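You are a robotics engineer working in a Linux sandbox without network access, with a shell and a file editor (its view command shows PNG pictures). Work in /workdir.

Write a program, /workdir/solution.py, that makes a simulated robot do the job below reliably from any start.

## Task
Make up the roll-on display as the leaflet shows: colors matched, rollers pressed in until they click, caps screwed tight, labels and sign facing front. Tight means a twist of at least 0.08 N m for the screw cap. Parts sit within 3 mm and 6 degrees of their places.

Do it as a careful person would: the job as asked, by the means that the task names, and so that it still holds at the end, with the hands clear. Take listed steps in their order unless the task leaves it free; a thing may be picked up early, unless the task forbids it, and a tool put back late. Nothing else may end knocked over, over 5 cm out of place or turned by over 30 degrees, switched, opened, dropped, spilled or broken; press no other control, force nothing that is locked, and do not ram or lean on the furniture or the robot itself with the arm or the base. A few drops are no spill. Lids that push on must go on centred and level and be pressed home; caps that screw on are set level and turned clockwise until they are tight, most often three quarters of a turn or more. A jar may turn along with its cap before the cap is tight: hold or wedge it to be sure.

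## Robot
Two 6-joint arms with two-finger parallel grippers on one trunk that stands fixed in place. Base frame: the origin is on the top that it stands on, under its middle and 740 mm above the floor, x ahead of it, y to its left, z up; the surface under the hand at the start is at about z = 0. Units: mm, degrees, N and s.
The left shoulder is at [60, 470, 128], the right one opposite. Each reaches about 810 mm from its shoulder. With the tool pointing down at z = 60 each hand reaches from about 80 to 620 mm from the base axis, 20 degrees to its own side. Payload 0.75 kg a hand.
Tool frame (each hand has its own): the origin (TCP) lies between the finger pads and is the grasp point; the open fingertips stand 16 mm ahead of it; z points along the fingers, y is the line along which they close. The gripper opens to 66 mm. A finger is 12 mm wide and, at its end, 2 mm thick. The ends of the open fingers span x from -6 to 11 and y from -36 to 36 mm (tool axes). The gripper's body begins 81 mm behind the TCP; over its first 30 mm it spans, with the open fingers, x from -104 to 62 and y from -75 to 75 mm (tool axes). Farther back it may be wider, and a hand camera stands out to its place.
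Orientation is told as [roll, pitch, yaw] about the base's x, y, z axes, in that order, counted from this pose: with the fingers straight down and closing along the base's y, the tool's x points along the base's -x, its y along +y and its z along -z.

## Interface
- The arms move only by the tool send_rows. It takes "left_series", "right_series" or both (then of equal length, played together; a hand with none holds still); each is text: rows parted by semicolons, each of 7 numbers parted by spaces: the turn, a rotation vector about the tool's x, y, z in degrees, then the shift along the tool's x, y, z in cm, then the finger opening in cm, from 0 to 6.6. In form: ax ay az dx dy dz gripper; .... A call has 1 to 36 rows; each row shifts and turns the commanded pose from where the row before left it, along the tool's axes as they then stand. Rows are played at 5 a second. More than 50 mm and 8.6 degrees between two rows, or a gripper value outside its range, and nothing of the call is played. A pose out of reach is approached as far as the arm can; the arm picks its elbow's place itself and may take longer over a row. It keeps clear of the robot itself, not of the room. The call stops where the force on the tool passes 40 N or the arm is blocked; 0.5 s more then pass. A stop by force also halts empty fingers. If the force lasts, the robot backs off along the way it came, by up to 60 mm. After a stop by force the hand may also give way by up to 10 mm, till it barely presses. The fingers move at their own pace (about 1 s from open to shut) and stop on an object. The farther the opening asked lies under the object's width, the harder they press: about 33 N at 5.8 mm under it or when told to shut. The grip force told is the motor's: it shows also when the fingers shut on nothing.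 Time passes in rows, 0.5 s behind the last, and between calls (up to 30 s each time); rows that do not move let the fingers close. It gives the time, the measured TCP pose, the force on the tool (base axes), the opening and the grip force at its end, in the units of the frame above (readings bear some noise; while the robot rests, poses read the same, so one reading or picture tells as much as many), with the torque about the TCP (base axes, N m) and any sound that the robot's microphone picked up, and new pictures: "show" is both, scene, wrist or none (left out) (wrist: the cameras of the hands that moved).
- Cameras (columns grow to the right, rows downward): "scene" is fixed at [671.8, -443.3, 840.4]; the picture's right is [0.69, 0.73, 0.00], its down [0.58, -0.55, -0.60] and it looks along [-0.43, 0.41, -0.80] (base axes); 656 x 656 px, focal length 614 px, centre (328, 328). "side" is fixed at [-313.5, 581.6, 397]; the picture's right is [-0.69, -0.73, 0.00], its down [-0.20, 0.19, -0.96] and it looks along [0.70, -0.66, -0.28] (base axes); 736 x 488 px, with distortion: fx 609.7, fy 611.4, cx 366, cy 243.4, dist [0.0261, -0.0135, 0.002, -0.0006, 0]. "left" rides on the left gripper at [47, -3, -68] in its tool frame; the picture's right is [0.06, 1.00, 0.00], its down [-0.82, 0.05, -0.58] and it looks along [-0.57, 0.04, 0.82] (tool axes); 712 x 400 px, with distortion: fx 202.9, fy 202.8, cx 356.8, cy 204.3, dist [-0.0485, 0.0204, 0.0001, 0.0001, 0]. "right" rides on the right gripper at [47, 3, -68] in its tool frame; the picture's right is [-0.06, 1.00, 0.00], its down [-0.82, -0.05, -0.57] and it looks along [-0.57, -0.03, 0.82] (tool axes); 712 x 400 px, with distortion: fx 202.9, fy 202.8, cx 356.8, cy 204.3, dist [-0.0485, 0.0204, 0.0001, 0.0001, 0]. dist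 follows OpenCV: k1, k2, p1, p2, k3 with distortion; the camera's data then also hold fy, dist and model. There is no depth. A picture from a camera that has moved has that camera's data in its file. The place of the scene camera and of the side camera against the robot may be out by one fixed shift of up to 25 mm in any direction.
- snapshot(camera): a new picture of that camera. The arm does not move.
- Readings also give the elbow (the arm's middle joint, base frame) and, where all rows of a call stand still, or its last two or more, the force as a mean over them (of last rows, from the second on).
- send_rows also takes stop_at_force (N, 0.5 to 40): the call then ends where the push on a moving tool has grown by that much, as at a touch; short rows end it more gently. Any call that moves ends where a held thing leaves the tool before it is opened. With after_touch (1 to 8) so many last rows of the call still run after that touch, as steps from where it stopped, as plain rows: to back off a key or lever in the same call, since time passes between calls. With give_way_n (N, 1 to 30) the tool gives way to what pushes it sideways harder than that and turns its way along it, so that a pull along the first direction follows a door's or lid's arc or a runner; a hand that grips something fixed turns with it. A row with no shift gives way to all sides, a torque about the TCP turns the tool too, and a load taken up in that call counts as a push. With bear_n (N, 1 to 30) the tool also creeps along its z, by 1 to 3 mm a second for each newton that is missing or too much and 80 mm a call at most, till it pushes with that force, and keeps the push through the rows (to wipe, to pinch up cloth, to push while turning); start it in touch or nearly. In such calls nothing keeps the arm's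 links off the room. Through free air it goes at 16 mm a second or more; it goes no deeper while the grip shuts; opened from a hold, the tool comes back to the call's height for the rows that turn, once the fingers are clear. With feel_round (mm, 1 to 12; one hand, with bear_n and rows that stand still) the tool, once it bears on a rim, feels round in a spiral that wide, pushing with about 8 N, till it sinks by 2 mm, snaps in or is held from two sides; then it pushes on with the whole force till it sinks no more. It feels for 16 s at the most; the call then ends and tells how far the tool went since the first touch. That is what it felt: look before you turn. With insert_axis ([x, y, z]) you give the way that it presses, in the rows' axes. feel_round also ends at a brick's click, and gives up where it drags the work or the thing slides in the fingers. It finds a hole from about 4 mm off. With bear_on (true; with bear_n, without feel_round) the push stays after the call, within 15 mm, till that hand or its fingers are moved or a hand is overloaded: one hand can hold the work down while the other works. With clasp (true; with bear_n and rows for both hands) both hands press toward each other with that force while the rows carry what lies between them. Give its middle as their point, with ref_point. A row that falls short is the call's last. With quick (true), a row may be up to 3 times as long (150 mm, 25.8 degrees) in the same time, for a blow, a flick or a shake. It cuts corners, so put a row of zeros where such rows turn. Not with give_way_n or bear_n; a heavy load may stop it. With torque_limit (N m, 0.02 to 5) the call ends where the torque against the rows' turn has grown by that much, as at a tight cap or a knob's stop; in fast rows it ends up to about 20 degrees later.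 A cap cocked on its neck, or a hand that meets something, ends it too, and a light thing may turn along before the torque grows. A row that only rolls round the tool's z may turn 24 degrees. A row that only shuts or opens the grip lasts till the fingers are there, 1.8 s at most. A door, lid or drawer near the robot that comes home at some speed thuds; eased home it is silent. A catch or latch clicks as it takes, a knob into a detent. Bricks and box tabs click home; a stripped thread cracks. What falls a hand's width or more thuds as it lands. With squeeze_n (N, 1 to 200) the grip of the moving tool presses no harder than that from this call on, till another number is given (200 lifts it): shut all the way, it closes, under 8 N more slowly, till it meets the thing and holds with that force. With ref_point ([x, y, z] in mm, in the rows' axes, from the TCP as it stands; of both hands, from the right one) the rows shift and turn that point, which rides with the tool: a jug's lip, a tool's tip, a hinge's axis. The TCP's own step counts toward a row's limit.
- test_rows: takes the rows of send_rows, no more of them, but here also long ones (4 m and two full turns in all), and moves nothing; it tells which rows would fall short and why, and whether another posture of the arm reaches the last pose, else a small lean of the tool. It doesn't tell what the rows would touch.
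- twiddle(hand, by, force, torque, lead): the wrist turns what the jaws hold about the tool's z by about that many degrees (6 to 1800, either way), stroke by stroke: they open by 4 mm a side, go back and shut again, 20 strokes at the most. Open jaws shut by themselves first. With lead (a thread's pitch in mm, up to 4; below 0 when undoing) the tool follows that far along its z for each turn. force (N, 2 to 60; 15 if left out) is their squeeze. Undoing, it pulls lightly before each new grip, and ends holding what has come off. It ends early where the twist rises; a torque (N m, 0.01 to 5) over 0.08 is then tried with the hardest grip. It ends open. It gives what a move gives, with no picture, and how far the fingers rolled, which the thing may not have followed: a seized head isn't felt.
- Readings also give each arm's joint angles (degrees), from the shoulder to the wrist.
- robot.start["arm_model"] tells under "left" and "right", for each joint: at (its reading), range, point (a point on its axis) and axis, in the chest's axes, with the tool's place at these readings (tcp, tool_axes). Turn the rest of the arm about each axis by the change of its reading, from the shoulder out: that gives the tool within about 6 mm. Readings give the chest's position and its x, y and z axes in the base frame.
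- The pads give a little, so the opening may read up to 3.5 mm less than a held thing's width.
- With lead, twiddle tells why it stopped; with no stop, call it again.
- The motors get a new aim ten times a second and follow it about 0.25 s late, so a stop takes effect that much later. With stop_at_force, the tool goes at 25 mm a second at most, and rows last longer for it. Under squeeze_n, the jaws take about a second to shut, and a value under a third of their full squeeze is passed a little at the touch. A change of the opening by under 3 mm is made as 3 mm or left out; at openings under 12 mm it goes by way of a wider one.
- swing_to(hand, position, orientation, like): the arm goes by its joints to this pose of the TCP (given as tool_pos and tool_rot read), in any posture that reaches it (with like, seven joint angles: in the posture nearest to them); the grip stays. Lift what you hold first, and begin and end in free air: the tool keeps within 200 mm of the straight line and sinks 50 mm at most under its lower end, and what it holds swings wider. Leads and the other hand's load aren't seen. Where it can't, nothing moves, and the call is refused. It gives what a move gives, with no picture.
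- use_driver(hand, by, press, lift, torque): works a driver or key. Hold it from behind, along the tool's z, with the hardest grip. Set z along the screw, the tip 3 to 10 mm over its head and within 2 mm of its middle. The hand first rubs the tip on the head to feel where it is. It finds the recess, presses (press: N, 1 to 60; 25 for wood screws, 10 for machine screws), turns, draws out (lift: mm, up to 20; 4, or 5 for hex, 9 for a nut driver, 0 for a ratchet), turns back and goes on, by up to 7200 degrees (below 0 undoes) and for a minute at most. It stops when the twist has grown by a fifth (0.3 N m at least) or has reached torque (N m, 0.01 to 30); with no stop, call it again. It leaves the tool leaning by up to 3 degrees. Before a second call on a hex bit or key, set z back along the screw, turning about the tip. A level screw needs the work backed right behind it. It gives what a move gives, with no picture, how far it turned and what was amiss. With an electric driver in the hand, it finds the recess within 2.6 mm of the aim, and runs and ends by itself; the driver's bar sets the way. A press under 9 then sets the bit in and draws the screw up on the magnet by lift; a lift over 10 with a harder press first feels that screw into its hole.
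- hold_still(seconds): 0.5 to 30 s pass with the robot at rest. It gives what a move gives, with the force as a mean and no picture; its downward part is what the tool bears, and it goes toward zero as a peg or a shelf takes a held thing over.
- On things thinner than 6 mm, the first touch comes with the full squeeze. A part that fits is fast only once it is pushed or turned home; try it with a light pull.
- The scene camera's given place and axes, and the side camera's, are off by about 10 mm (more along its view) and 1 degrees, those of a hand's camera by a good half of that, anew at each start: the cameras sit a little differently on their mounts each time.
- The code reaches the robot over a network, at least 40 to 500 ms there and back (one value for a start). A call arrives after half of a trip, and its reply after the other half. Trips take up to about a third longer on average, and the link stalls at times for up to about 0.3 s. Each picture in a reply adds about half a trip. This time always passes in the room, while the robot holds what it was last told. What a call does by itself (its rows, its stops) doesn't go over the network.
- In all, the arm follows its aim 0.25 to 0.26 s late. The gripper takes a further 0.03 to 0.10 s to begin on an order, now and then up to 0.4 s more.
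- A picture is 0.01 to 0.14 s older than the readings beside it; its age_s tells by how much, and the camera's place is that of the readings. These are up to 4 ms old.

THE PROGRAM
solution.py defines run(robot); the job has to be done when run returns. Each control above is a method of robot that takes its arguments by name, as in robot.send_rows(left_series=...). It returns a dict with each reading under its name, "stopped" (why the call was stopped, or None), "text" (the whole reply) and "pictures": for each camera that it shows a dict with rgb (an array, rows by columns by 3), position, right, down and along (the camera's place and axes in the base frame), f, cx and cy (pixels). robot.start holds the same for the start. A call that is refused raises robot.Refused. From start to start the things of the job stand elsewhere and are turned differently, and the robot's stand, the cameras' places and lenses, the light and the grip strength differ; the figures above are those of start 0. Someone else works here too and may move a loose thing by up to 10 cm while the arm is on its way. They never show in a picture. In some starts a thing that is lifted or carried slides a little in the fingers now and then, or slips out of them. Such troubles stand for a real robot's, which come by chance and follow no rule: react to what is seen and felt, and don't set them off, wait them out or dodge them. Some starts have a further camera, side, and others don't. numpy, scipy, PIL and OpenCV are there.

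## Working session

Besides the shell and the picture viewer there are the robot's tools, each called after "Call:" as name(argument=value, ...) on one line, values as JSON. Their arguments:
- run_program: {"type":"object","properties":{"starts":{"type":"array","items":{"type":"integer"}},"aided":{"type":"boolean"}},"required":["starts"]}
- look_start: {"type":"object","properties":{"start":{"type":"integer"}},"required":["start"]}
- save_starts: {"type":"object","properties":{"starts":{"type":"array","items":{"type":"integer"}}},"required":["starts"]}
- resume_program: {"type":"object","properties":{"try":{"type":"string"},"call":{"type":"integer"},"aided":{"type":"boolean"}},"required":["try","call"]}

Start 0 reads:
time: 0.0
left_tool_pos: [336.2, 111.0, 219.3]
left_tool_rot: [0.6, 0.5, -0.1]
left_force: [-0.2, 0.4, 0.6]
left_ft_torque: [0.0, -0.02, 0.0]
left_opening: 66.0
left_finger_force: 0.0
left_joint angles: [52.4, 19.8, 0.0, 64.7, 0.0, 96.3, 52.3]
left_elbow: [155.9, 344.9, 389.9]
right_tool_pos: [315.0, -162.7, 220.2]
right_tool_rot: [-0.4, 0.4, 0.2]
right_force: [0.2, 0.2, 0.5]
right_ft_torque: [0.03, -0.02, -0.07]
right_opening: 66.0
right_finger_force: 0.0
right_joint angles: [50.3, 8.1, 0.0, 81.3, 0.1, 91.2, 50.1]
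right_elbow: [125.0, -392.0, 416.9]
chest position: [0.0, 0.0, 128.1]
chest axes: [[1.0, 0.0004, 0.0], [-0.0004, 1.0, 0.0], [0.0, 0.0, 1.0]]
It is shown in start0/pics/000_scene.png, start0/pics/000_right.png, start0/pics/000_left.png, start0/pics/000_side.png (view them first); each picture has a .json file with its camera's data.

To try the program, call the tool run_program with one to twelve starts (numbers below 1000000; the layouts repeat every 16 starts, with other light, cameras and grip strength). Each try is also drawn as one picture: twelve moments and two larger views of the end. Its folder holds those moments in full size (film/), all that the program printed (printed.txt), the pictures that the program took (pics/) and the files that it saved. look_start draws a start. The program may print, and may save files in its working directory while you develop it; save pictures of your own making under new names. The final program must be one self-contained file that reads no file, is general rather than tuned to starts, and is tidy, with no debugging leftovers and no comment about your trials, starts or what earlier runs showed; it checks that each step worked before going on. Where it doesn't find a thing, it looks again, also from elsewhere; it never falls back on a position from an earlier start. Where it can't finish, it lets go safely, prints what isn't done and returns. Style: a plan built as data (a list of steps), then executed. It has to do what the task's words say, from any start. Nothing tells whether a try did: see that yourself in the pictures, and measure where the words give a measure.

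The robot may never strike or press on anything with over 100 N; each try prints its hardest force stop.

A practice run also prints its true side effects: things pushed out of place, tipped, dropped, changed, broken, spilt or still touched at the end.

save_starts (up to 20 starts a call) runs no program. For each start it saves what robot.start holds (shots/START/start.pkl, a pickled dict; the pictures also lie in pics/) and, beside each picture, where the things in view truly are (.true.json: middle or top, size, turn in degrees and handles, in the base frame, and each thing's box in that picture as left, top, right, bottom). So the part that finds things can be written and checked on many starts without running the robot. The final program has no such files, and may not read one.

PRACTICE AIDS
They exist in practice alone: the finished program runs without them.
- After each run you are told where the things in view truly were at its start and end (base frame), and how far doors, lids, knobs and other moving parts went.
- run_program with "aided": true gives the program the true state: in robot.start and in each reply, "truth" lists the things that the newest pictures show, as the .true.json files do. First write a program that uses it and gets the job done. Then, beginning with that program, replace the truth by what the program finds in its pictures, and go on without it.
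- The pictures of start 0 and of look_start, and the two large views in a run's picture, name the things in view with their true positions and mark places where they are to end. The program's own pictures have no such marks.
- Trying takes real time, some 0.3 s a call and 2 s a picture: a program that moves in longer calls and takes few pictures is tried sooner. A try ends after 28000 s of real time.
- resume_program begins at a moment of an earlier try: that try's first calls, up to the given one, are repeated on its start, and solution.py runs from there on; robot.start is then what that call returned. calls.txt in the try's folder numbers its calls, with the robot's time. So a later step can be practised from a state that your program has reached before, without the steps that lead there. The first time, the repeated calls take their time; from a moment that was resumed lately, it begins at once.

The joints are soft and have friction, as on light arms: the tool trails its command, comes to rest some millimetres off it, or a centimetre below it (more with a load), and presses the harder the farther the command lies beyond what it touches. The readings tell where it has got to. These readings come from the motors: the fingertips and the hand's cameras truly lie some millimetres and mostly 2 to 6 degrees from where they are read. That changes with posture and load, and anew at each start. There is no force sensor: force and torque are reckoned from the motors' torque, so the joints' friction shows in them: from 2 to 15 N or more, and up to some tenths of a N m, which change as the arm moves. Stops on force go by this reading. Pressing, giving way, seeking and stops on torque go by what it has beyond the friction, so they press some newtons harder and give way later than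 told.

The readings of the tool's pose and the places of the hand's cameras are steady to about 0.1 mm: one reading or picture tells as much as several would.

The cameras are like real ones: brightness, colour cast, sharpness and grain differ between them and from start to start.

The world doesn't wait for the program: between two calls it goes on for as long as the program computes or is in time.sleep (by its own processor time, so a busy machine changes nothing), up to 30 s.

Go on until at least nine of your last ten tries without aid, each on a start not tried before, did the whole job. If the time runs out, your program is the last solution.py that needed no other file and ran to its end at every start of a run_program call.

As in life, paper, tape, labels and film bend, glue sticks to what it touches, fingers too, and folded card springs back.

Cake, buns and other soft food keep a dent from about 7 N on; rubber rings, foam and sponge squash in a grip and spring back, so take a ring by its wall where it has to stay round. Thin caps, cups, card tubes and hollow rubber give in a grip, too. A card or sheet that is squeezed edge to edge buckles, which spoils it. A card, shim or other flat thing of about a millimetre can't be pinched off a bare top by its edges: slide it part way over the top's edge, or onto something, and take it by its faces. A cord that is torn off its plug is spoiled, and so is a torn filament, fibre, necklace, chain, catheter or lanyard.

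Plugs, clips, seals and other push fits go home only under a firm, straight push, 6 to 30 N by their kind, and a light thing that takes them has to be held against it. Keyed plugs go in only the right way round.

```bash
cd /workdir; ls -laR . | head -50; cat start0/pics/*.json; nproc; free -g; python3 --version
```

```text
.:
total 16
drwxr-xr-x  4 agent agent 4096 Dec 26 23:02 .
drwxr-xr-x 22 root  root  4096 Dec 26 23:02 ..
drwxr-xr-x  2 agent agent 4096 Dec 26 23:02 pics
drwxr-xr-x  3 agent agent 4096 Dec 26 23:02 start0

./pics:
total 8
drwxr-xr-x 2 agent agent 4096 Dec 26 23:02 .
drwxr-xr-x 4 agent agent 4096 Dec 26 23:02 ..

./start0:
total 12
drwxr-xr-x 3 agent agent 4096 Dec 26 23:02 .
drwxr-xr-x 4 agent agent 4096 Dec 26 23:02 ..
drwxr-xr-x 2 agent agent 4096 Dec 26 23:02 pics

./start0/pics:
total 2060
drwxr-xr-x 2 agent agent   4096 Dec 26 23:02 .
drwxr-xr-x 3 agent agent   4096 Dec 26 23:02 ..
-rw-r--r-- 1 agent agent    271 Jan  1  1970 000_left.json
-rw-r--r-- 1 agent agent 415523 Jan  1  1970 000_left.png
-rw-r--r-- 1 agent agent    275 Jan  1  1970 000_right.json
-rw-r--r-- 1 agent agent 412995 Jan  1  1970 000_right.png
-rw-r--r-- 1 agent agent    195 Jan  1  1970 000_scene.json
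-rw-r--r-- 1 agent agent 670908 Jan  1  1970 000_scene.png
-rw-r--r-- 1 agent agent    275 Jan  1  1970 000_side.json
-rw-r--r-- 1 agent agent 579680 Jan  1  1970 000_side.png
{"position": [289.6, 107.3, 288.7], "right": [-0.0569, 0.9983, 0.0127], "down": [0.821, 0.0396, 0.5695], "along": [0.5681, 0.0428, -0.8218], "f": 202.9, "cx": 356.8, "cy": 204.3, "fy": 202.8, "dist": [-0.0485, 0.0204, 0.0001, 0.0001, 0], "model": "radial", "age_s": 0.05}{"position": [268.6, -159.6, 289.0], "right": [0.0587, 0.9982, -0.0058], "down": [0.8202, -0.0449, 0.5702], "along": [0.569, -0.0383, -0.8214], "f": 202.9, "cx": 356.8, "cy": 204.3, "fy": 202.8, "dist": [-0.0485, 0.0204, 0.0001, 0.0001, 0], "model": "radial", "age_s": 0.034}{"position": [671.8, -443.3, 840.4], "right": [0.6884, 0.7253, 0.0], "down": [0.5815, -0.5519, -0.5977], "along": [-0.4335, 0.4114, -0.8017], "f": 614.1, "cx": 328.0, "cy": 328.0, "age_s": 0.071}{"position": [-313.5, 581.6, 397.0], "right": [-0.6871, -0.7265, 0.0], "down": [-0.2012, 0.1903, -0.9609], "along": [0.6981, -0.6602, -0.2769], "f": 609.7, "cx": 366.0, "cy": 243.4, "fy": 611.4, "dist": [0.0261, -0.0135, 0.002, -0.0006, 0], "model": "radial", "age_s": 0.051}2
               total        used        free      shared  buff/cache   available
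Mem:               3           0           3           0           0           3
Swap:              0           0           0
Python 3.13.15
```

View /workdir/start0/pics/000_scene.png

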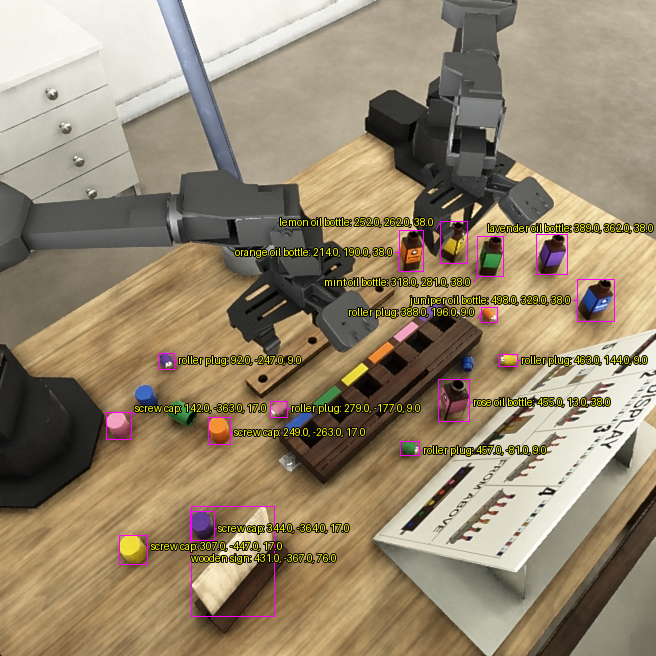

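View /workdir/start0/pics/000_right.png

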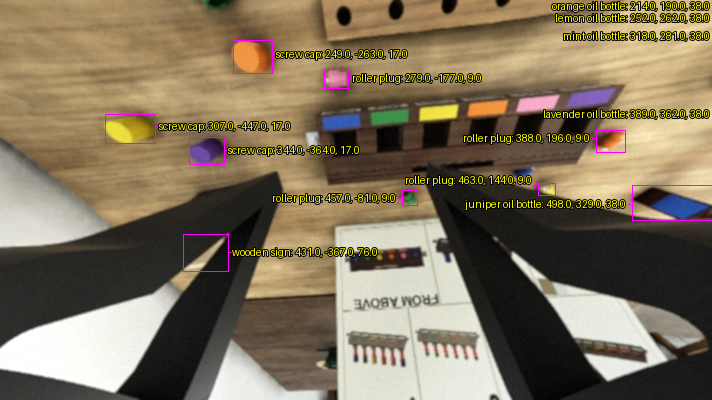

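View /workdir/start0/pics/000_left.png

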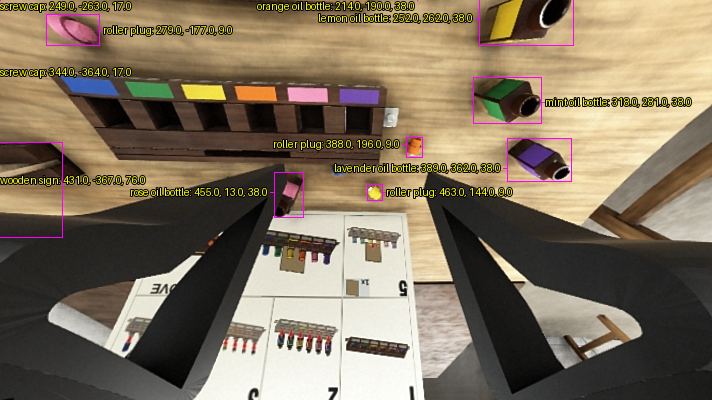

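View /workdir/start0/pics/000_side.png

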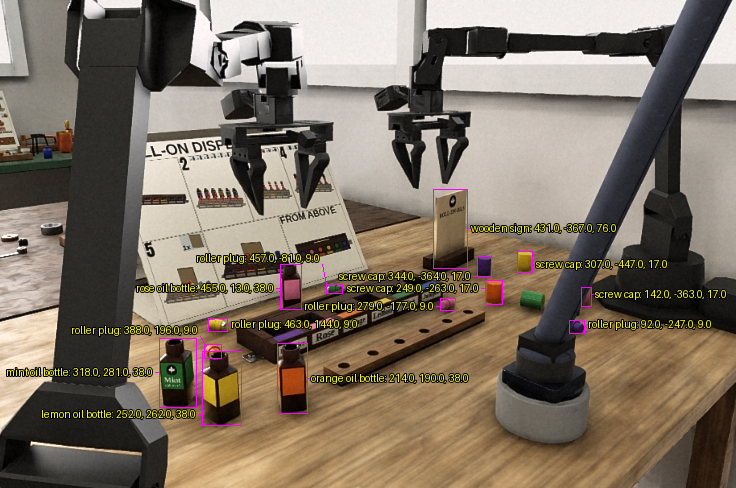

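Call:
save_starts(starts=[0,1,2,3,4,5,6,7,8,9,10,11,12,13,14,15])

```text
shots/0: start.pkl, pics/000_scene.true.json, pics/000_right.true.json, pics/000_left.true.json, pics/000_side.true.json
shots/1: start.pkl, pics/000_scene.true.json, pics/000_right.true.json, pics/000_left.true.json, pics/000_side.true.json
shots/2: start.pkl, pics/000_scene.true.json, pics/000_right.true.json, pics/000_left.true.json, pics/000_side.true.json
shots/3: start.pkl, pics/000_scene.true.json, pics/000_right.true.json, pics/000_left.true.json, pics/000_side.true.json
shots/4: start.pkl, pics/000_scene.true.json, pics/000_right.true.json, pics/000_left.true.json, pics/000_side.true.json
shots/5: start.pkl, pics/000_scene.true.json, pics/000_right.true.json, pics/000_left.true.json, pics/000_side.true.json
shots/6: start.pkl, pics/000_scene.true.json, pics/000_right.true.json, pics/000_left.true.json, pics/000_side.true.json
shots/7: start.pkl, pics/000_scene.true.json, pics/000_right.true.json, pics/000_left.true.json, pics/000_side.true.json
shots/8: start.pkl, pics/000_scene.true.json, pics/000_right.true.json, pics/000_left.true.json, pics/000_side.true.json
shots/9: start.pkl, pics/000_scene.true.json, pics/000_right.true.json, pics/000_left.true.json, pics/000_side.true.json
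shots/10: start.pkl, pics/000_scene.true.json, pics/000_right.true.json, pics/000_left.true.json, pics/000_side.true.json
shots/11: start.pkl, pics/000_scene.true.json, pics/000_right.true.json, pics/000_left.true.json, pics/000_side.true.json
shots/12: start.pkl, pics/000_scene.true.json, pics/000_right.true.json, pics/000_left.true.json, pics/000_side.true.json
shots/13: start.pkl, pics/000_scene.true.json, pics/000_right.true.json, pics/000_left.true.json, pics/000_side.true.json
shots/14: start.pkl, pics/000_scene.true.json, pics/000_right.true.json, pics/000_left.true.json, pics/000_side.true.json
shots/15: start.pkl, pics/000_scene.true.json, pics/000_right.true.json, pics/000_left.true.json, pics/000_side.true.json
```

```bash
cd /workdir; ls -R shots/0; cat shots/0/pics/000_scene.true.json; echo; cat shots/0/pics/000_left.true.json; python3 -c "
import pickle
d=pickle.load(open('shots/0/start.pkl','rb'))
for k,v in d.items():
    if k=='pictures':
        for c,p in v.items(): print(c,{a:(b if a!='rgb' else b.shape) for a,b in p.items()})
    else: print(k,repr(v))
"; pip list 2>/dev/null
```

```text
shots/0:
pics
start.pkl

shots/0/pics:
000_left.json
000_left.png
000_left.true.json
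000_right.json
000_right.png
000_right.true.json
000_scene.json
000_scene.png
000_scene.true.json
000_side.json
000_side.png
000_side.true.json
{"time_s": 0.0, "things": [{"name": "lavender oil bottle", "centre": [389.0, 362.0, 38.0], "size": [30.0, 30.0, 76.0], "yaw": -126.0, "tilt": 0, "foot_top_z": [0.0, 76.0], "box": [536, 234, 567, 274]}, {"name": "rose oil bottle", "centre": [455.0, 13.0, 38.0], "size": [30.0, 30.0, 76.0], "yaw": -28.0, "tilt": 0, "foot_top_z": [0.0, 76.0], "box": [438, 379, 469, 421]}, {"name": "orange oil bottle", "centre": [214.0, 190.0, 38.0], "size": [30.0, 30.0, 76.0], "yaw": 60.0, "tilt": 0, "foot_top_z": [0.0, 76.0], "box": [399, 230, 423, 271]}, {"name": "lemon oil bottle", "centre": [252.0, 262.0, 38.0], "size": [30.0, 30.0, 76.0], "yaw": 94.0, "tilt": 0, "foot_top_z": [0.0, 76.0], "box": [440, 221, 467, 263]}, {"name": "mint oil bottle", "centre": [318.0, 281.0, 38.0], "size": [30.0, 30.0, 76.0], "yaw": -136.0, "tilt": 0, "foot_top_z": [0.0, 76.0], "box": [477, 236, 503, 276]}, {"name": "juniper oil bottle", "centre": [498.0, 329.0, 38.0], "size": [30.0, 30.0, 76.0], "yaw": 65.0, "tilt": 0, "foot_top_z": [0.0, 76.0], "box": [577, 279, 614, 321]}, {"name": "wooden sign", "centre": [431.0, -367.0, 76.0], "size": [110.0, 6.0, 140.0], "yaw": -83.0, "tilt": 0, "foot_top_z": [6.0, 146.0], "box": [191, 506, 274, 616]}, {"name": "roller plug", "centre": [92.0, -247.0, 9.0], "size": [19.0, 19.0, 27.0], "yaw": 52.0, "tilt": 94, "foot_top_z": [-3.0, 21.0], "box": [159, 353, 174, 369]}, {"name": "screw cap", "centre": [344.0, -364.0, 17.0], "size": [27.0, 27.0, 34.0], "yaw": -128.0, "tilt": 0, "foot_top_z": [0.0, 34.0], "box": [190, 511, 214, 540]}, {"name": "roller plug", "centre": [279.0, -177.0, 9.0], "size": [19.0, 19.0, 27.0], "yaw": -29.0, "tilt":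 94, "foot_top_z": [-3.0, 21.0], "box": [270, 401, 287, 417]}, {"name": "screw cap", "centre": [142.0, -363.0, 17.0], "size": [27.0, 27.0, 34.0], "yaw": -100.0, "tilt": 0, "foot_top_z": [0.0, 34.0], "box": [106, 412, 131, 439]}, {"name": "roller plug", "centre": [388.0, 196.0, 9.0], "size": [19.0, 19.0, 27.0], "yaw": -7.0, "tilt": 94, "foot_top_z": [-1.0, 20.0], "box": [481, 307, 497, 322]}, {"name": "screw cap", "centre": [249.0, -263.0, 17.0], "size": [27.0, 27.0, 34.0], "yaw": -86.0, "tilt": 0, "foot_top_z": [0.0, 34.0], "box": [208, 417, 230, 444]}, {"name": "roller plug", "centre": [463.0, 144.0, 9.0], "size": [19.0, 19.0, 27.0], "yaw": -138.0, "tilt": 94, "foot_top_z": [-1.0, 20.0], "box": [499, 354, 517, 366]}, {"name": "screw cap", "centre": [307.0, -447.0, 17.0], "size": [27.0, 27.0, 34.0], "yaw": -125.0, "tilt": 0, "foot_top_z": [0.0, 34.0], "box": [119, 535, 147, 564]}, {"name": "roller plug", "centre": [457.0, -81.0, 9.0], "size": [19.0, 19.0, 27.0], "yaw": 33.0, "tilt": 94, "foot_top_z": [-1.0, 20.0], "box": [400, 441, 419, 455]}]}
{"time_s": 0.0, "things": [{"name": "lavender oil bottle", "centre": [389.0, 362.0, 38.0], "size": [30.0, 30.0, 76.0], "yaw": -126.0, "tilt": 0, "foot_top_z": [0.0, 76.0], "box": [507, 138, 571, 181]}, {"name": "rose oil bottle", "centre": [455.0, 13.0, 38.0], "size": [30.0, 30.0, 76.0], "yaw": -28.0, "tilt": 0, "foot_top_z": [0.0, 76.0], "box": [274, 172, 303, 217]}, {"name": "orange oil bottle", "centre": [214.0, 190.0, 38.0], "size": [30.0, 30.0, 76.0], "yaw": 60.0, "tilt": 0, "foot_top_z": [0.0, 76.0], "box": [421, -62, 495, -2]}, {"name": "lemon oil bottle", "centre": [252.0, 262.0, 38.0], "size": [30.0, 30.0, 76.0], "yaw": 94.0, "tilt": 0, "foot_top_z": [0.0, 76.0], "box": [479, -15, 573, 45]}, {"name": "mint oil bottle", "centre":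 [318.0, 281.0, 38.0], "size": [30.0, 30.0, 76.0], "yaw": -136.0, "tilt": 0, "foot_top_z": [0.0, 76.0], "box": [473, 77, 541, 123]}, {"name": "juniper oil bottle", "centre": [498.0, 329.0, 38.0], "size": [30.0, 30.0, 76.0], "yaw": 65.0, "tilt": 0, "foot_top_z": [0.0, 76.0]}, {"name": "wooden sign", "centre": [431.0, -367.0, 76.0], "size": [110.0, 6.0, 140.0], "yaw": -83.0, "tilt": 0, "foot_top_z": [6.0, 146.0], "box": [-305, 142, 62, 237]}, {"name": "roller plug", "centre": [92.0, -247.0, 9.0], "size": [19.0, 19.0, 27.0], "yaw": 52.0, "tilt": 94, "foot_top_z": [-3.0, 21.0]}, {"name": "screw cap", "centre": [344.0, -364.0, 17.0], "size": [27.0, 27.0, 34.0], "yaw": -128.0, "tilt": 0, "foot_top_z": [0.0, 34.0], "box": [-267, 39, -55, 105]}, {"name": "roller plug", "centre": [279.0, -177.0, 9.0], "size": [19.0, 19.0, 27.0], "yaw": -29.0, "tilt": 94, "foot_top_z": [-3.0, 21.0], "box": [46, 14, 99, 45]}, {"name": "screw cap", "centre": [142.0, -363.0, 17.0], "size": [27.0, 27.0, 34.0], "yaw": -100.0, "tilt": 0, "foot_top_z": [0.0, 34.0]}, {"name": "roller plug", "centre": [388.0, 196.0, 9.0], "size": [19.0, 19.0, 27.0], "yaw": -7.0, "tilt": 94, "foot_top_z": [-1.0, 20.0], "box": [406, 137, 422, 157]}, {"name": "screw cap", "centre": [249.0, -263.0, 17.0], "size": [27.0, 27.0, 34.0], "yaw": -86.0, "tilt": 0, "foot_top_z": [0.0, 34.0], "box": [-442, -216, -67, -22]}, {"name": "roller plug", "centre": [463.0, 144.0, 9.0], "size": [19.0, 19.0, 27.0], "yaw": -138.0, "tilt": 94, "foot_top_z": [-1.0, 20.0], "box": [367, 184, 382, 200]}, {"name": "screw cap", "centre": [307.0, -447.0, 17.0], "size": [27.0, 27.0, 34.0], "yaw": -125.0, "tilt": 0, "foot_top_z": [0.0, 34.0]}, {"name": "roller plug", "centre": [457.0, -81.0, 9.0], "size": [19.0, 19.0, 27.0], "yaw": 33.0, "tilt": 94, "foot_top_z":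 [-1.0, 20.0]}]}stopped None
text 'time: 0.0\nleft_tool_pos: [336.2, 111.0, 219.3]\nleft_tool_rot: [0.6, 0.5, -0.1]\nleft_force: [-0.2, 0.4, 0.6]\nleft_ft_torque: [0.0, -0.02, 0.0]\nleft_opening: 66.0\nleft_finger_force: 0.0\nleft_joint angles: [52.4, 19.8, 0.0, 64.7, 0.0, 96.3, 52.3]\nleft_elbow: [155.9, 344.9, 389.9]\nright_tool_pos: [315.0, -162.7, 220.2]\nright_tool_rot: [-0.4, 0.4, 0.2]\nright_force: [0.2, 0.2, 0.5]\nright_ft_torque: [0.03, -0.02, -0.07]\nright_opening: 66.0\nright_finger_force: 0.0\nright_joint angles: [50.3, 8.1, 0.0, 81.3, 0.1, 91.2, 50.1]\nright_elbow: [125.0, -392.0, 416.9]\nchest position: [0.0, 0.0, 128.1]\nchest axes: [[1.0, 0.0004, 0.0], [-0.0004, 1.0, 0.0], [0.0, 0.0, 1.0]]'
time 0.0
left_tool_pos [336.2, 111.0, 219.3]
left_tool_rot [0.6, 0.5, -0.1]
left_force [-0.2, 0.4, 0.6]
left_ft_torque [0.0, -0.02, 0.0]
left_opening 66.0
left_finger_force 0.0
left_joint angles [52.4, 19.8, 0.0, 64.7, 0.0, 96.3, 52.3]
left_elbow [155.9, 344.9, 389.9]
right_tool_pos [315.0, -162.7, 220.2]
right_tool_rot [-0.4, 0.4, 0.2]
right_force [0.2, 0.2, 0.5]
right_ft_torque [0.03, -0.02, -0.07]
right_opening 66.0
right_finger_force 0.0
right_joint angles [50.3, 8.1, 0.0, 81.3, 0.1, 91.2, 50.1]
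right_elbow [125.0, -392.0, 416.9]
chest position [0.0, 0.0, 128.1]
chest axes [[1.0, 0.0004, 0.0], [-0.0004, 1.0, 0.0], [0.0, 0.0, 1.0]]
scene {'position': array([ 671.8, -443.3,  840.4]), 'right': array([0.6884, 0.7253, 0.    ]), 'down': array([ 0.5815, -0.5519, -0.5977]), 'along': array([-0.4335,  0.4114, -0.8017]), 'f': 614.1, 'cx': 328.0, 'cy': 328.0, 'age_s': 0.071, 'rgb': (656, 656, 3)}
right {'position': array([ 268.6, -159.6,  289. ]), 'right': array([ 0.0587,  0.9982, -0.0058]), 'down': array([ 0.8202, -0.0449,  0.5702]), 'along': array([ 0.569 , -0.0383, -0.8214]), 'f': 202.9, 'cx': 356.8, 'cy': 204.3, 'fy': 202.8, 'dist': array([-0.0485,  0.0204,  0.0001,  0.0001,  0.    ]), 'model': 'radial', 'age_s': 0.034, 'rgb': (400, 712, 3)}
left {'position': array([289.6, 107.3, 288.7]), 'right': array([-0.0569,  0.9983,  0.0127]), 'down': array([0.821 , 0.0396, 0.5695]), 'along': array([ 0.5681,  0.0428, -0.8218]), 'f': 202.9, 'cx': 356.8, 'cy': 204.3, 'fy': 202.8, 'dist': array([-0.0485,  0.0204,  0.0001,  0.0001,  0.    ]), 'model': 'radial', 'age_s': 0.05, 'rgb': (400, 712, 3)}
side {'position': array([-313.5,  581.6,  397. ]), 'right': array([-0.6871, -0.7265,  0.    ]), 'down': array([-0.2012,  0.1903, -0.9609]), 'along': array([ 0.6981, -0.6602, -0.2769]), 'f': 609.7, 'cx': 366.0, 'cy': 243.4, 'fy': 611.4, 'dist': array([ 0.0261, -0.0135,  0.002 , -0.0006,  0.    ]), 'model': 'radial', 'age_s': 0.051, 'rgb': (488, 736, 3)}
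arm_model {'left': {'at': [52.42, 19.76, 0.0, 64.74, 0.02, 96.33, 52.27], 'range': [[-175.0, 175.0], [-104.0, 70.0], [0.0, 0.0], [2.0, 178.0], [-175.0, 175.0], [-105.0, 126.0], [-175.0, 175.0]], 'point': [[60.0, 470.0, -48.0], [60.0, 470.0, 0.0], [60.0, 470.0, 0.0], [156.1, 345.2, 262.2], [277.5, 187.4, 281.4], [338.2, 108.6, 291.0], [337.2, 109.7, 186.2]], 'axis': [[0.0, 0.0, -1.0], [0.7925, 0.6099, 0.0], [0.0, 0.0, 0.0], [0.7925, 0.6099, 0.0], [-0.6071, 0.7888, -0.0958], [0.7925, 0.6099, -0.0003], [0.009, -0.0113, 0.9999]], 'slides': [False, False, False, False, False, False, False], 'tcp': [336.5, 110.8, 91.3], 'tool_axes': [[-1.0, 0.0017, 0.0083], [0.0018, 0.9999, 0.0113], [-0.0083, 0.0113, -0.9999]]}, 'right': {'at': [50.27, 8.1, 0.0, 81.27, 0.1, 91.21, 50.09], 'range': [[-175.0, 175.0], [-104.0, 70.0], [0.0, 0.0], [2.0, 178.0], [-175.0, 175.0], [-105.0, 126.0], [-175.0, 175.0]], 'point': [[60.0, -470.0, -48.0], [60.0, -470.0, 0.0], [60.0, -470.0, 0.0], [124.7, -392.2, 288.7], [252.5, -238.4, 290.8], [316.4, -161.4, 291.9], [315.6, -162.1, 187.2]], 'axis': [[0.0, 0.0, 1.0], [-0.7691, 0.6392, 0.0], [0.0, 0.0, 0.0], [-0.7691, 0.6392, 0.0], [0.6391, 0.769, 0.011], [-0.7691, 0.6391, 0.0018], [-0.0078, -0.0066, -0.9999]], 'slides': [False, False, False, False, False, False, False], 'tcp': [314.9, -162.8, 92.2], 'tool_axes': [[-1.0, -0.0023, 0.007], [-0.0024, 1.0, -0.0066], [-0.007, -0.0066, -1.0]]}}
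```

```bash
cd /workdir; python3 -c "
import numpy, scipy, PIL, cv2
print(numpy.__version__, scipy.__version__, PIL.__version__, cv2.__version__)
"; python3 -c "import matplotlib; print(matplotlib.__version__)"; python3 -c "import mujoco"; python3 -c "import sklearn"; python3 -c "import torch"; python3 -c "import numba"; which gcc g++ cc
cat > montage.py <<'E'
import sys, cv2, numpy as np
def montage(files, cols, scale=1.0):
    ims=[cv2.imread(f) if isinstance(f,str) else f for f in files]
    ims=[cv2.resize(i,None,fx=scale,fy=scale,interpolation=cv2.INTER_CUBIC if scale>1 else cv2.INTER_AREA) for i in ims]
    h=max(i.shape[0] for i in ims); w=max(i.shape[1] for i in ims)
    rows=(len(ims)+cols-1)//cols
    out=np.zeros((rows*h,cols*w,3),np.uint8)
    for k,i in enumerate(ims):
        r,c=divmod(k,cols); out[r*h:r*h+i.shape[0],c*w:c*w+i.shape[1]]=i
    return out
if __name__=='__main__':
    cv2.imwrite(sys.argv[1],montage(sys.argv[4:],int(sys.argv[2]),float(sys.argv[3])))
E
mkdir -p v; python3 montage.py v/m1.png 2 1.3 shots/{0,1,2,3}/pics/000_scene.png;  python3 montage.py v/m2.png 1 2.5 shots/0/pics/000_side.png
```

```text
2.3.5 1.16.1 12.3.0 4.12.0Traceback (most recent call last):
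  File "<string>", line 1, in <module>
    import matplotlib; print(matplotlib.__version__)
    ^^^^^^^^^^^^^^^^^
ModuleNotFoundError: No module named 'matplotlib'
Traceback (most recent call last):
  File "<string>", line 1, in <module>
    import sklearn
ModuleNotFoundError: No module named 'sklearn'
Traceback (most recent call last):
  File "<string>", line 1, in <module>
    import torch
ModuleNotFoundError: No module named 'torch'
Traceback (most recent call last):
  File "<string>", line 1, in <module>
    import numba
ModuleNotFoundError: No module named 'numba'
which: no gcc in (/usr/local/sbin:/usr/local/bin:/usr/sbin:/usr/bin:/sbin:/bin)
which: no g++ in (/usr/local/sbin:/usr/local/bin:/usr/sbin:/usr/bin:/sbin:/bin)
which: no cc in (/usr/local/sbin:/usr/local/bin:/usr/sbin:/usr/bin:/sbin:/bin)
```

View /workdir/v/m1.png

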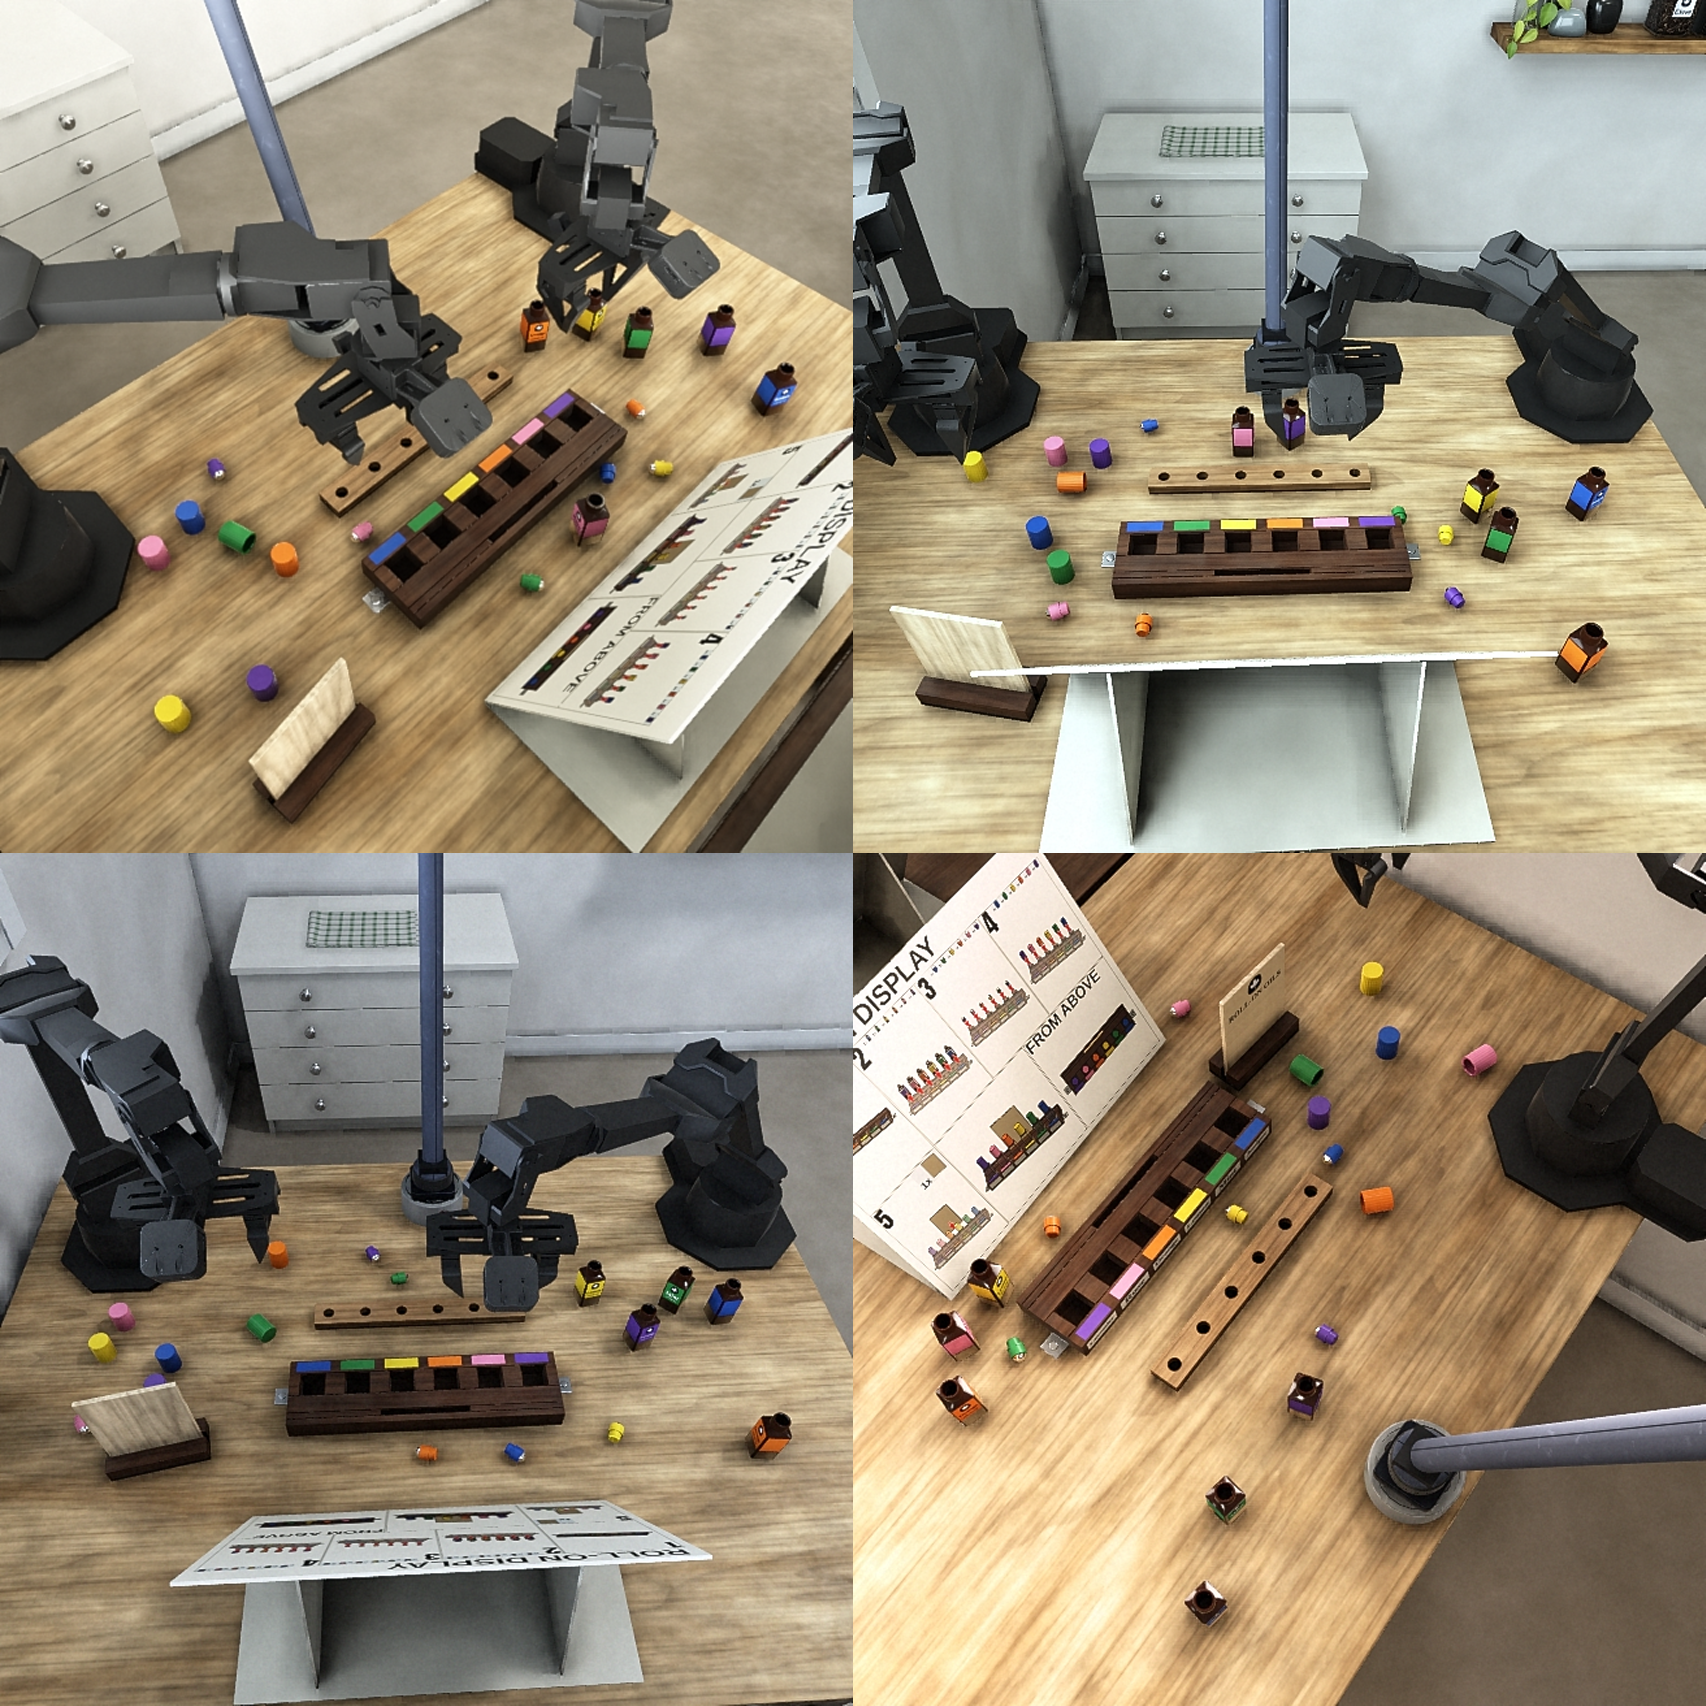

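View /workdir/v/m2.png

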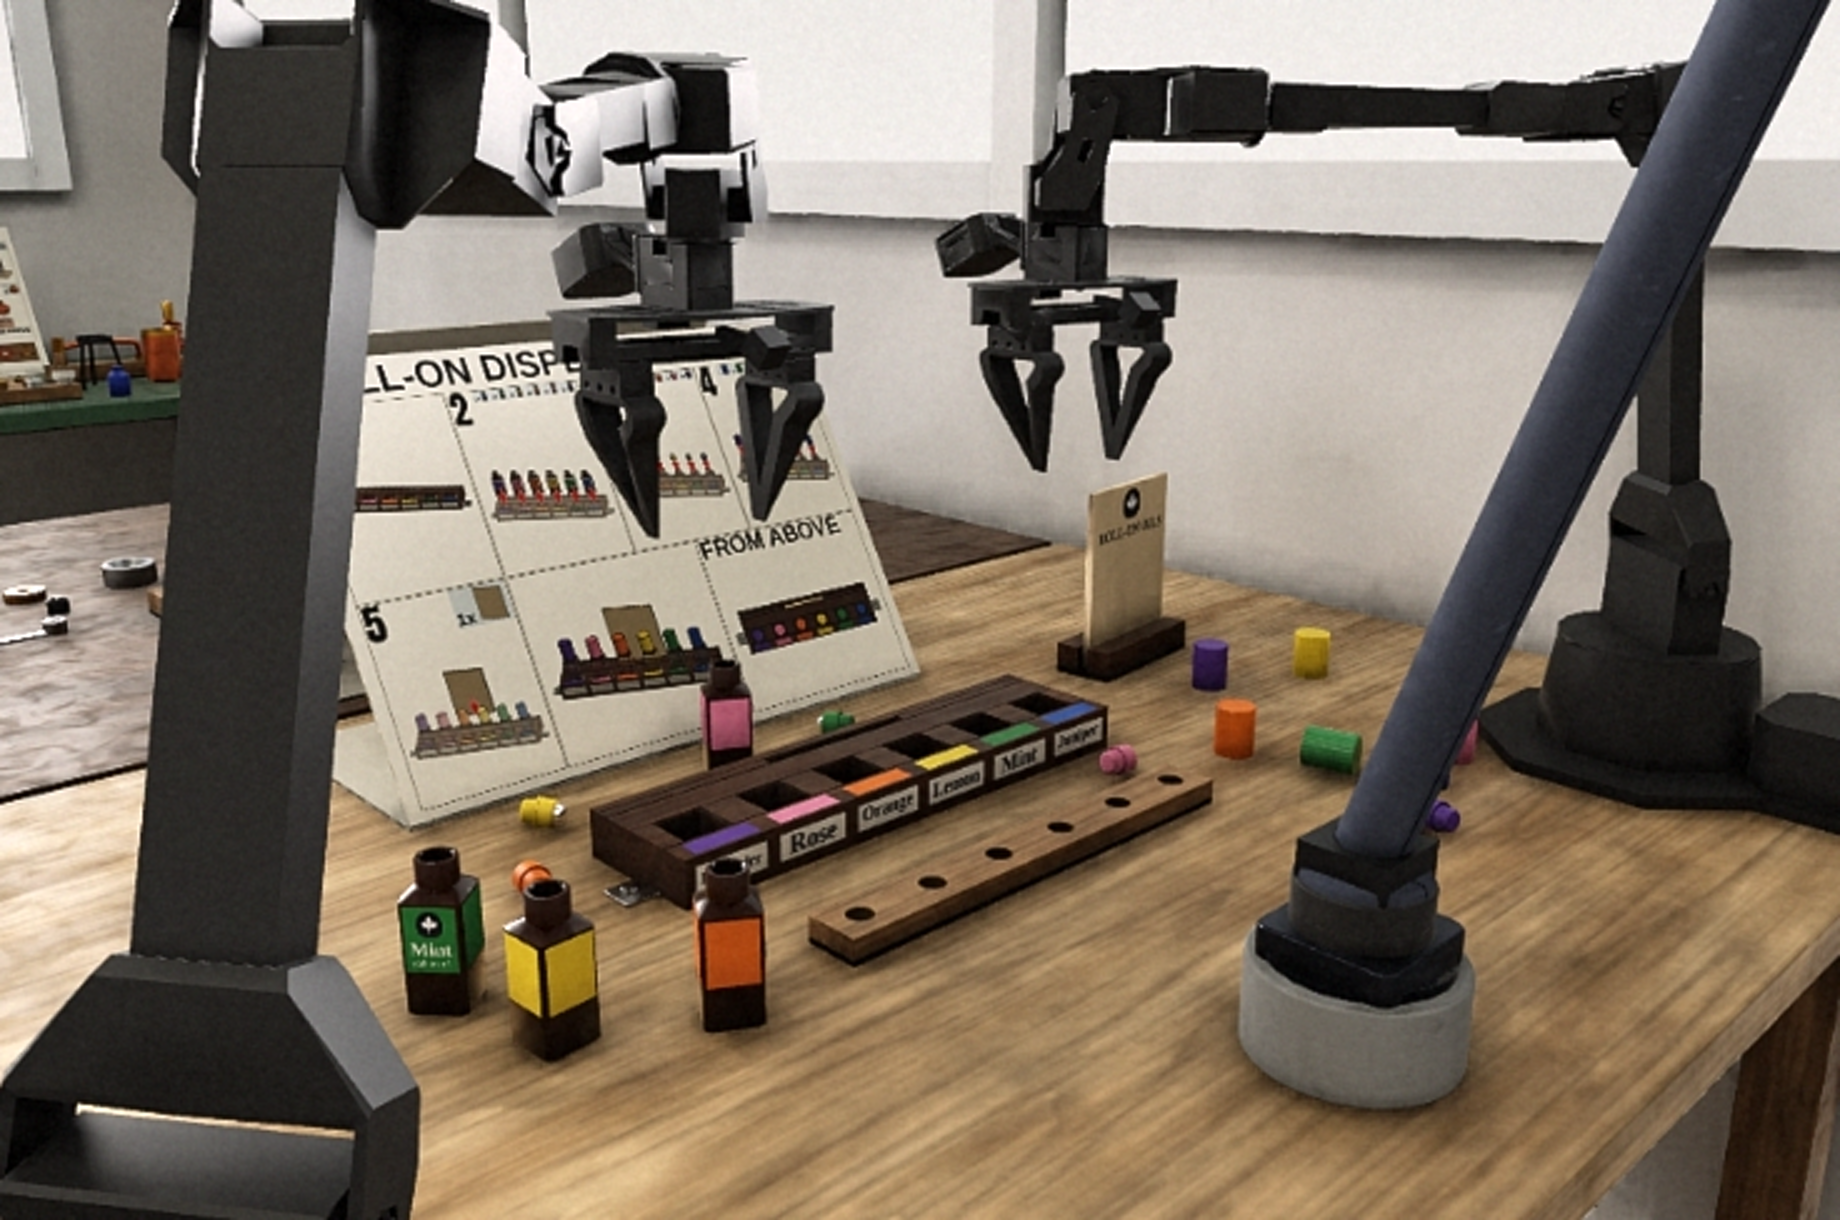

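```bash
cd /workdir; python3 montage.py v/m1.png 3 1 shots/{4,5,6,7,8,9}/pics/000_scene.png; python3 montage.py v/m2.png 3 1 shots/{10,11,12,13,14,15}/pics/000_scene.png; python3 - <<'E'
import json,pickle,glob
for s in range(16):
    d=pickle.load(open(f'shots/{s}/start.pkl','rb'))
    print('==',s,d['left_tool_pos'],d['left_tool_rot'],d['right_tool_pos'],d['right_tool_rot'],d['chest position'],d['arm_model']['left']['point'][0],d['arm_model']['right']['point'][0],list(d['pictures']),d['pictures']['scene']['position'],d['pictures']['scene']['f'],d['pictures']['scene']['rgb'].shape,d['pictures']['left']['f'],d['pictures']['left']['rgb'].shape)
E
```

```text
== 0 [336.2, 111.0, 219.3] [0.6, 0.5, -0.1] [315.0, -162.7, 220.2] [-0.4, 0.4, 0.2] [0.0, 0.0, 128.1] [60.0, 470.0, -48.0] [60.0, -470.0, -48.0] ['scene', 'right', 'left', 'side'] [ 671.8 -443.3  840.4] 614.1 (656, 656, 3) 202.9 (400, 712, 3)
== 1 [353.0, 30.1, 218.1] [0.7, 0.5, 0.0] [408.7, -355.2, 249.2] [-0.3, 0.6, 0.2] [0.1, 0.1, 128.0] [60.0, 470.0, -48.0] [60.0, -470.0, -48.0] ['scene', 'right', 'left', 'side'] [915.5 -53.9 757.1] 567.7 (656, 656, 3) 202.9 (400, 712, 3)
== 2 [351.3, 48.3, 217.9] [0.8, 0.5, 0.0] [342.1, -241.5, 271.5] [-0.5, 0.4, 0.0] [0.2, -0.1, 128.0] [60.0, 470.0, -48.0] [60.0, -470.0, -48.0] ['scene', 'right', 'left', 'side'] [838.9 -48.9 856.7] 547.4 (656, 656, 3) 202.9 (400, 712, 3)
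== 3 [396.3, 469.6, 260.4] [0.2, 0.5, -0.1] [359.0, -444.7, 264.7] [-0.2, 0.4, 0.1] [-0.1, -0.1, 128.0] [60.0, 470.0, -48.0] [60.0, -470.0, -48.0] ['scene', 'right', 'left', 'side'] [ -19.3  252.2 1068.8] 773.5 (656, 656, 3) 202.9 (400, 712, 3)
== 4 [290.2, -3.1, 218.7] [0.7, 0.3, -0.1] [315.4, -360.0, 306.3] [-0.3, 0.4, 0.1] [0.1, 0.0, 127.8] [60.0, 470.0, -48.0] [60.0, -470.0, -48.0] ['scene', 'right', 'left', 'side'] [-391.2  727.7 1468.4] 901.2 (656, 656, 3) 202.9 (400, 712, 3)
== 5 [396.4, 469.4, 264.2] [0.1, 0.6, 0.0] [329.0, -382.4, 267.5] [-0.3, 0.4, 0.0] [0.3, -0.0, 128.1] [60.0, 470.0, -48.0] [60.0, -470.0, -48.0] ['scene', 'right', 'left', 'side'] [ -85.8  711.2 1192.8] 847.1 (656, 656, 3) 202.9 (400, 712, 3)
== 6 [338.6, 103.8, 219.6] [0.5, 0.5, 0.0] [365.0, -283.2, 221.1] [-0.3, 0.4, 0.1] [-0.3, 0.1, 128.0] [60.0, 470.0, -48.0] [60.0, -470.0, -48.0] ['scene', 'right', 'left', 'side'] [-293.8  397.8  737.6] 570.5 (656, 656, 3) 202.9 (400, 712, 3)
== 7 [395.2, 469.5, 204.9] [0.1, 0.5, -0.2] [302.0, -436.5, 318.1] [0.0, 0.4, 0.1] [-0.1, 0.0, 127.9] [60.0, 470.0, -48.0] [60.0, -470.0, -48.0] ['scene', 'right', 'left', 'side'] [-242.   526.1  692.1] 749.7 (656, 656, 3) 202.9 (400, 712, 3)
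== 8 [348.1, 65.9, 218.5] [0.7, 0.5, -0.1] [272.4, -226.6, 309.6] [-0.4, 0.3, 0.1] [0.1, -0.1, 127.9] [60.0, 470.0, -48.0] [60.0, -470.0, -48.0] ['scene', 'right', 'left', 'side'] [ 740.7 -295.   893.1] 579.4 (656, 656, 3) 202.9 (400, 712, 3)
== 9 [340.1, 99.8, 218.8] [0.6, 0.5, -0.1] [379.7, -246.9, 219.9] [-0.4, 0.7, 0.0] [-0.0, -0.1, 128.0] [60.0, 470.0, -48.0] [60.0, -470.0, -48.0] ['scene', 'right', 'left', 'side'] [ 921.4 -415.8  735.8] 550.4 (656, 656, 3) 202.9 (400, 712, 3)
== 10 [341.0, 97.9, 219.5] [0.6, 0.4, 0.0] [286.0, -209.3, 292.1] [-0.5, 0.4, 0.1] [0.1, -0.0, 127.9] [60.0, 470.0, -48.0] [60.0, -470.0, -48.0] ['scene', 'right', 'left', 'side'] [-196.5  590.8  681. ] 590.1 (656, 656, 3) 202.9 (400, 712, 3)
== 11 [349.6, 59.2, 218.2] [0.7, 0.5, 0.0] [284.3, -210.5, 289.9] [-0.4, 0.5, 0.2] [0.0, -0.1, 128.0] [60.0, 470.0, -48.0] [60.0, -470.0, -48.0] ['scene', 'right', 'left', 'side'] [875.1 236.5 728.2] 552.6 (656, 656, 3) 202.9 (400, 712, 3)
== 12 [321.6, 149.4, 220.4] [0.5, 0.4, 0.0] [321.1, -149.8, 259.1] [-0.5, 0.4, 0.2] [-0.0, 0.1, 128.1] [60.0, 470.0, -48.0] [60.0, -470.0, -48.0] ['scene', 'right', 'left', 'side'] [ 852.3 -364.2  777.9] 599.4 (656, 656, 3) 202.9 (400, 712, 3)
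== 13 [352.3, 39.2, 218.4] [0.7, 0.4, -0.1] [349.0, -320.3, 258.6] [-0.4, 0.5, 0.0] [0.1, 0.2, 128.0] [60.0, 470.0, -48.0] [60.0, -470.0, -48.0] ['scene', 'right', 'left', 'side'] [1193.3  261.1  947.9] 743.1 (656, 656, 3) 202.9 (400, 712, 3)
== 14 [288.2, 34.5, 263.5] [0.7, 0.4, 0.0] [391.5, -279.1, 220.3] [-0.4, 0.5, 0.1] [-0.0, -0.0, 128.1] [60.0, 470.0, -48.0] [60.0, -470.0, -48.0] ['scene', 'right', 'left', 'side'] [765.3 439.2 800.4] 611.1 (656, 656, 3) 202.9 (400, 712, 3)
== 15 [290.3, 2.8, 218.5] [0.7, 0.3, -0.1] [383.6, -321.5, 221.3] [-0.3, 0.5, 0.2] [-0.1, 0.1, 128.0] [60.0, 470.0, -48.0] [60.0, -470.0, -48.0] ['scene', 'right', 'left', 'side'] [844.1 433.2 633.6] 660.7 (656, 656, 3) 202.9 (400, 712, 3)
```

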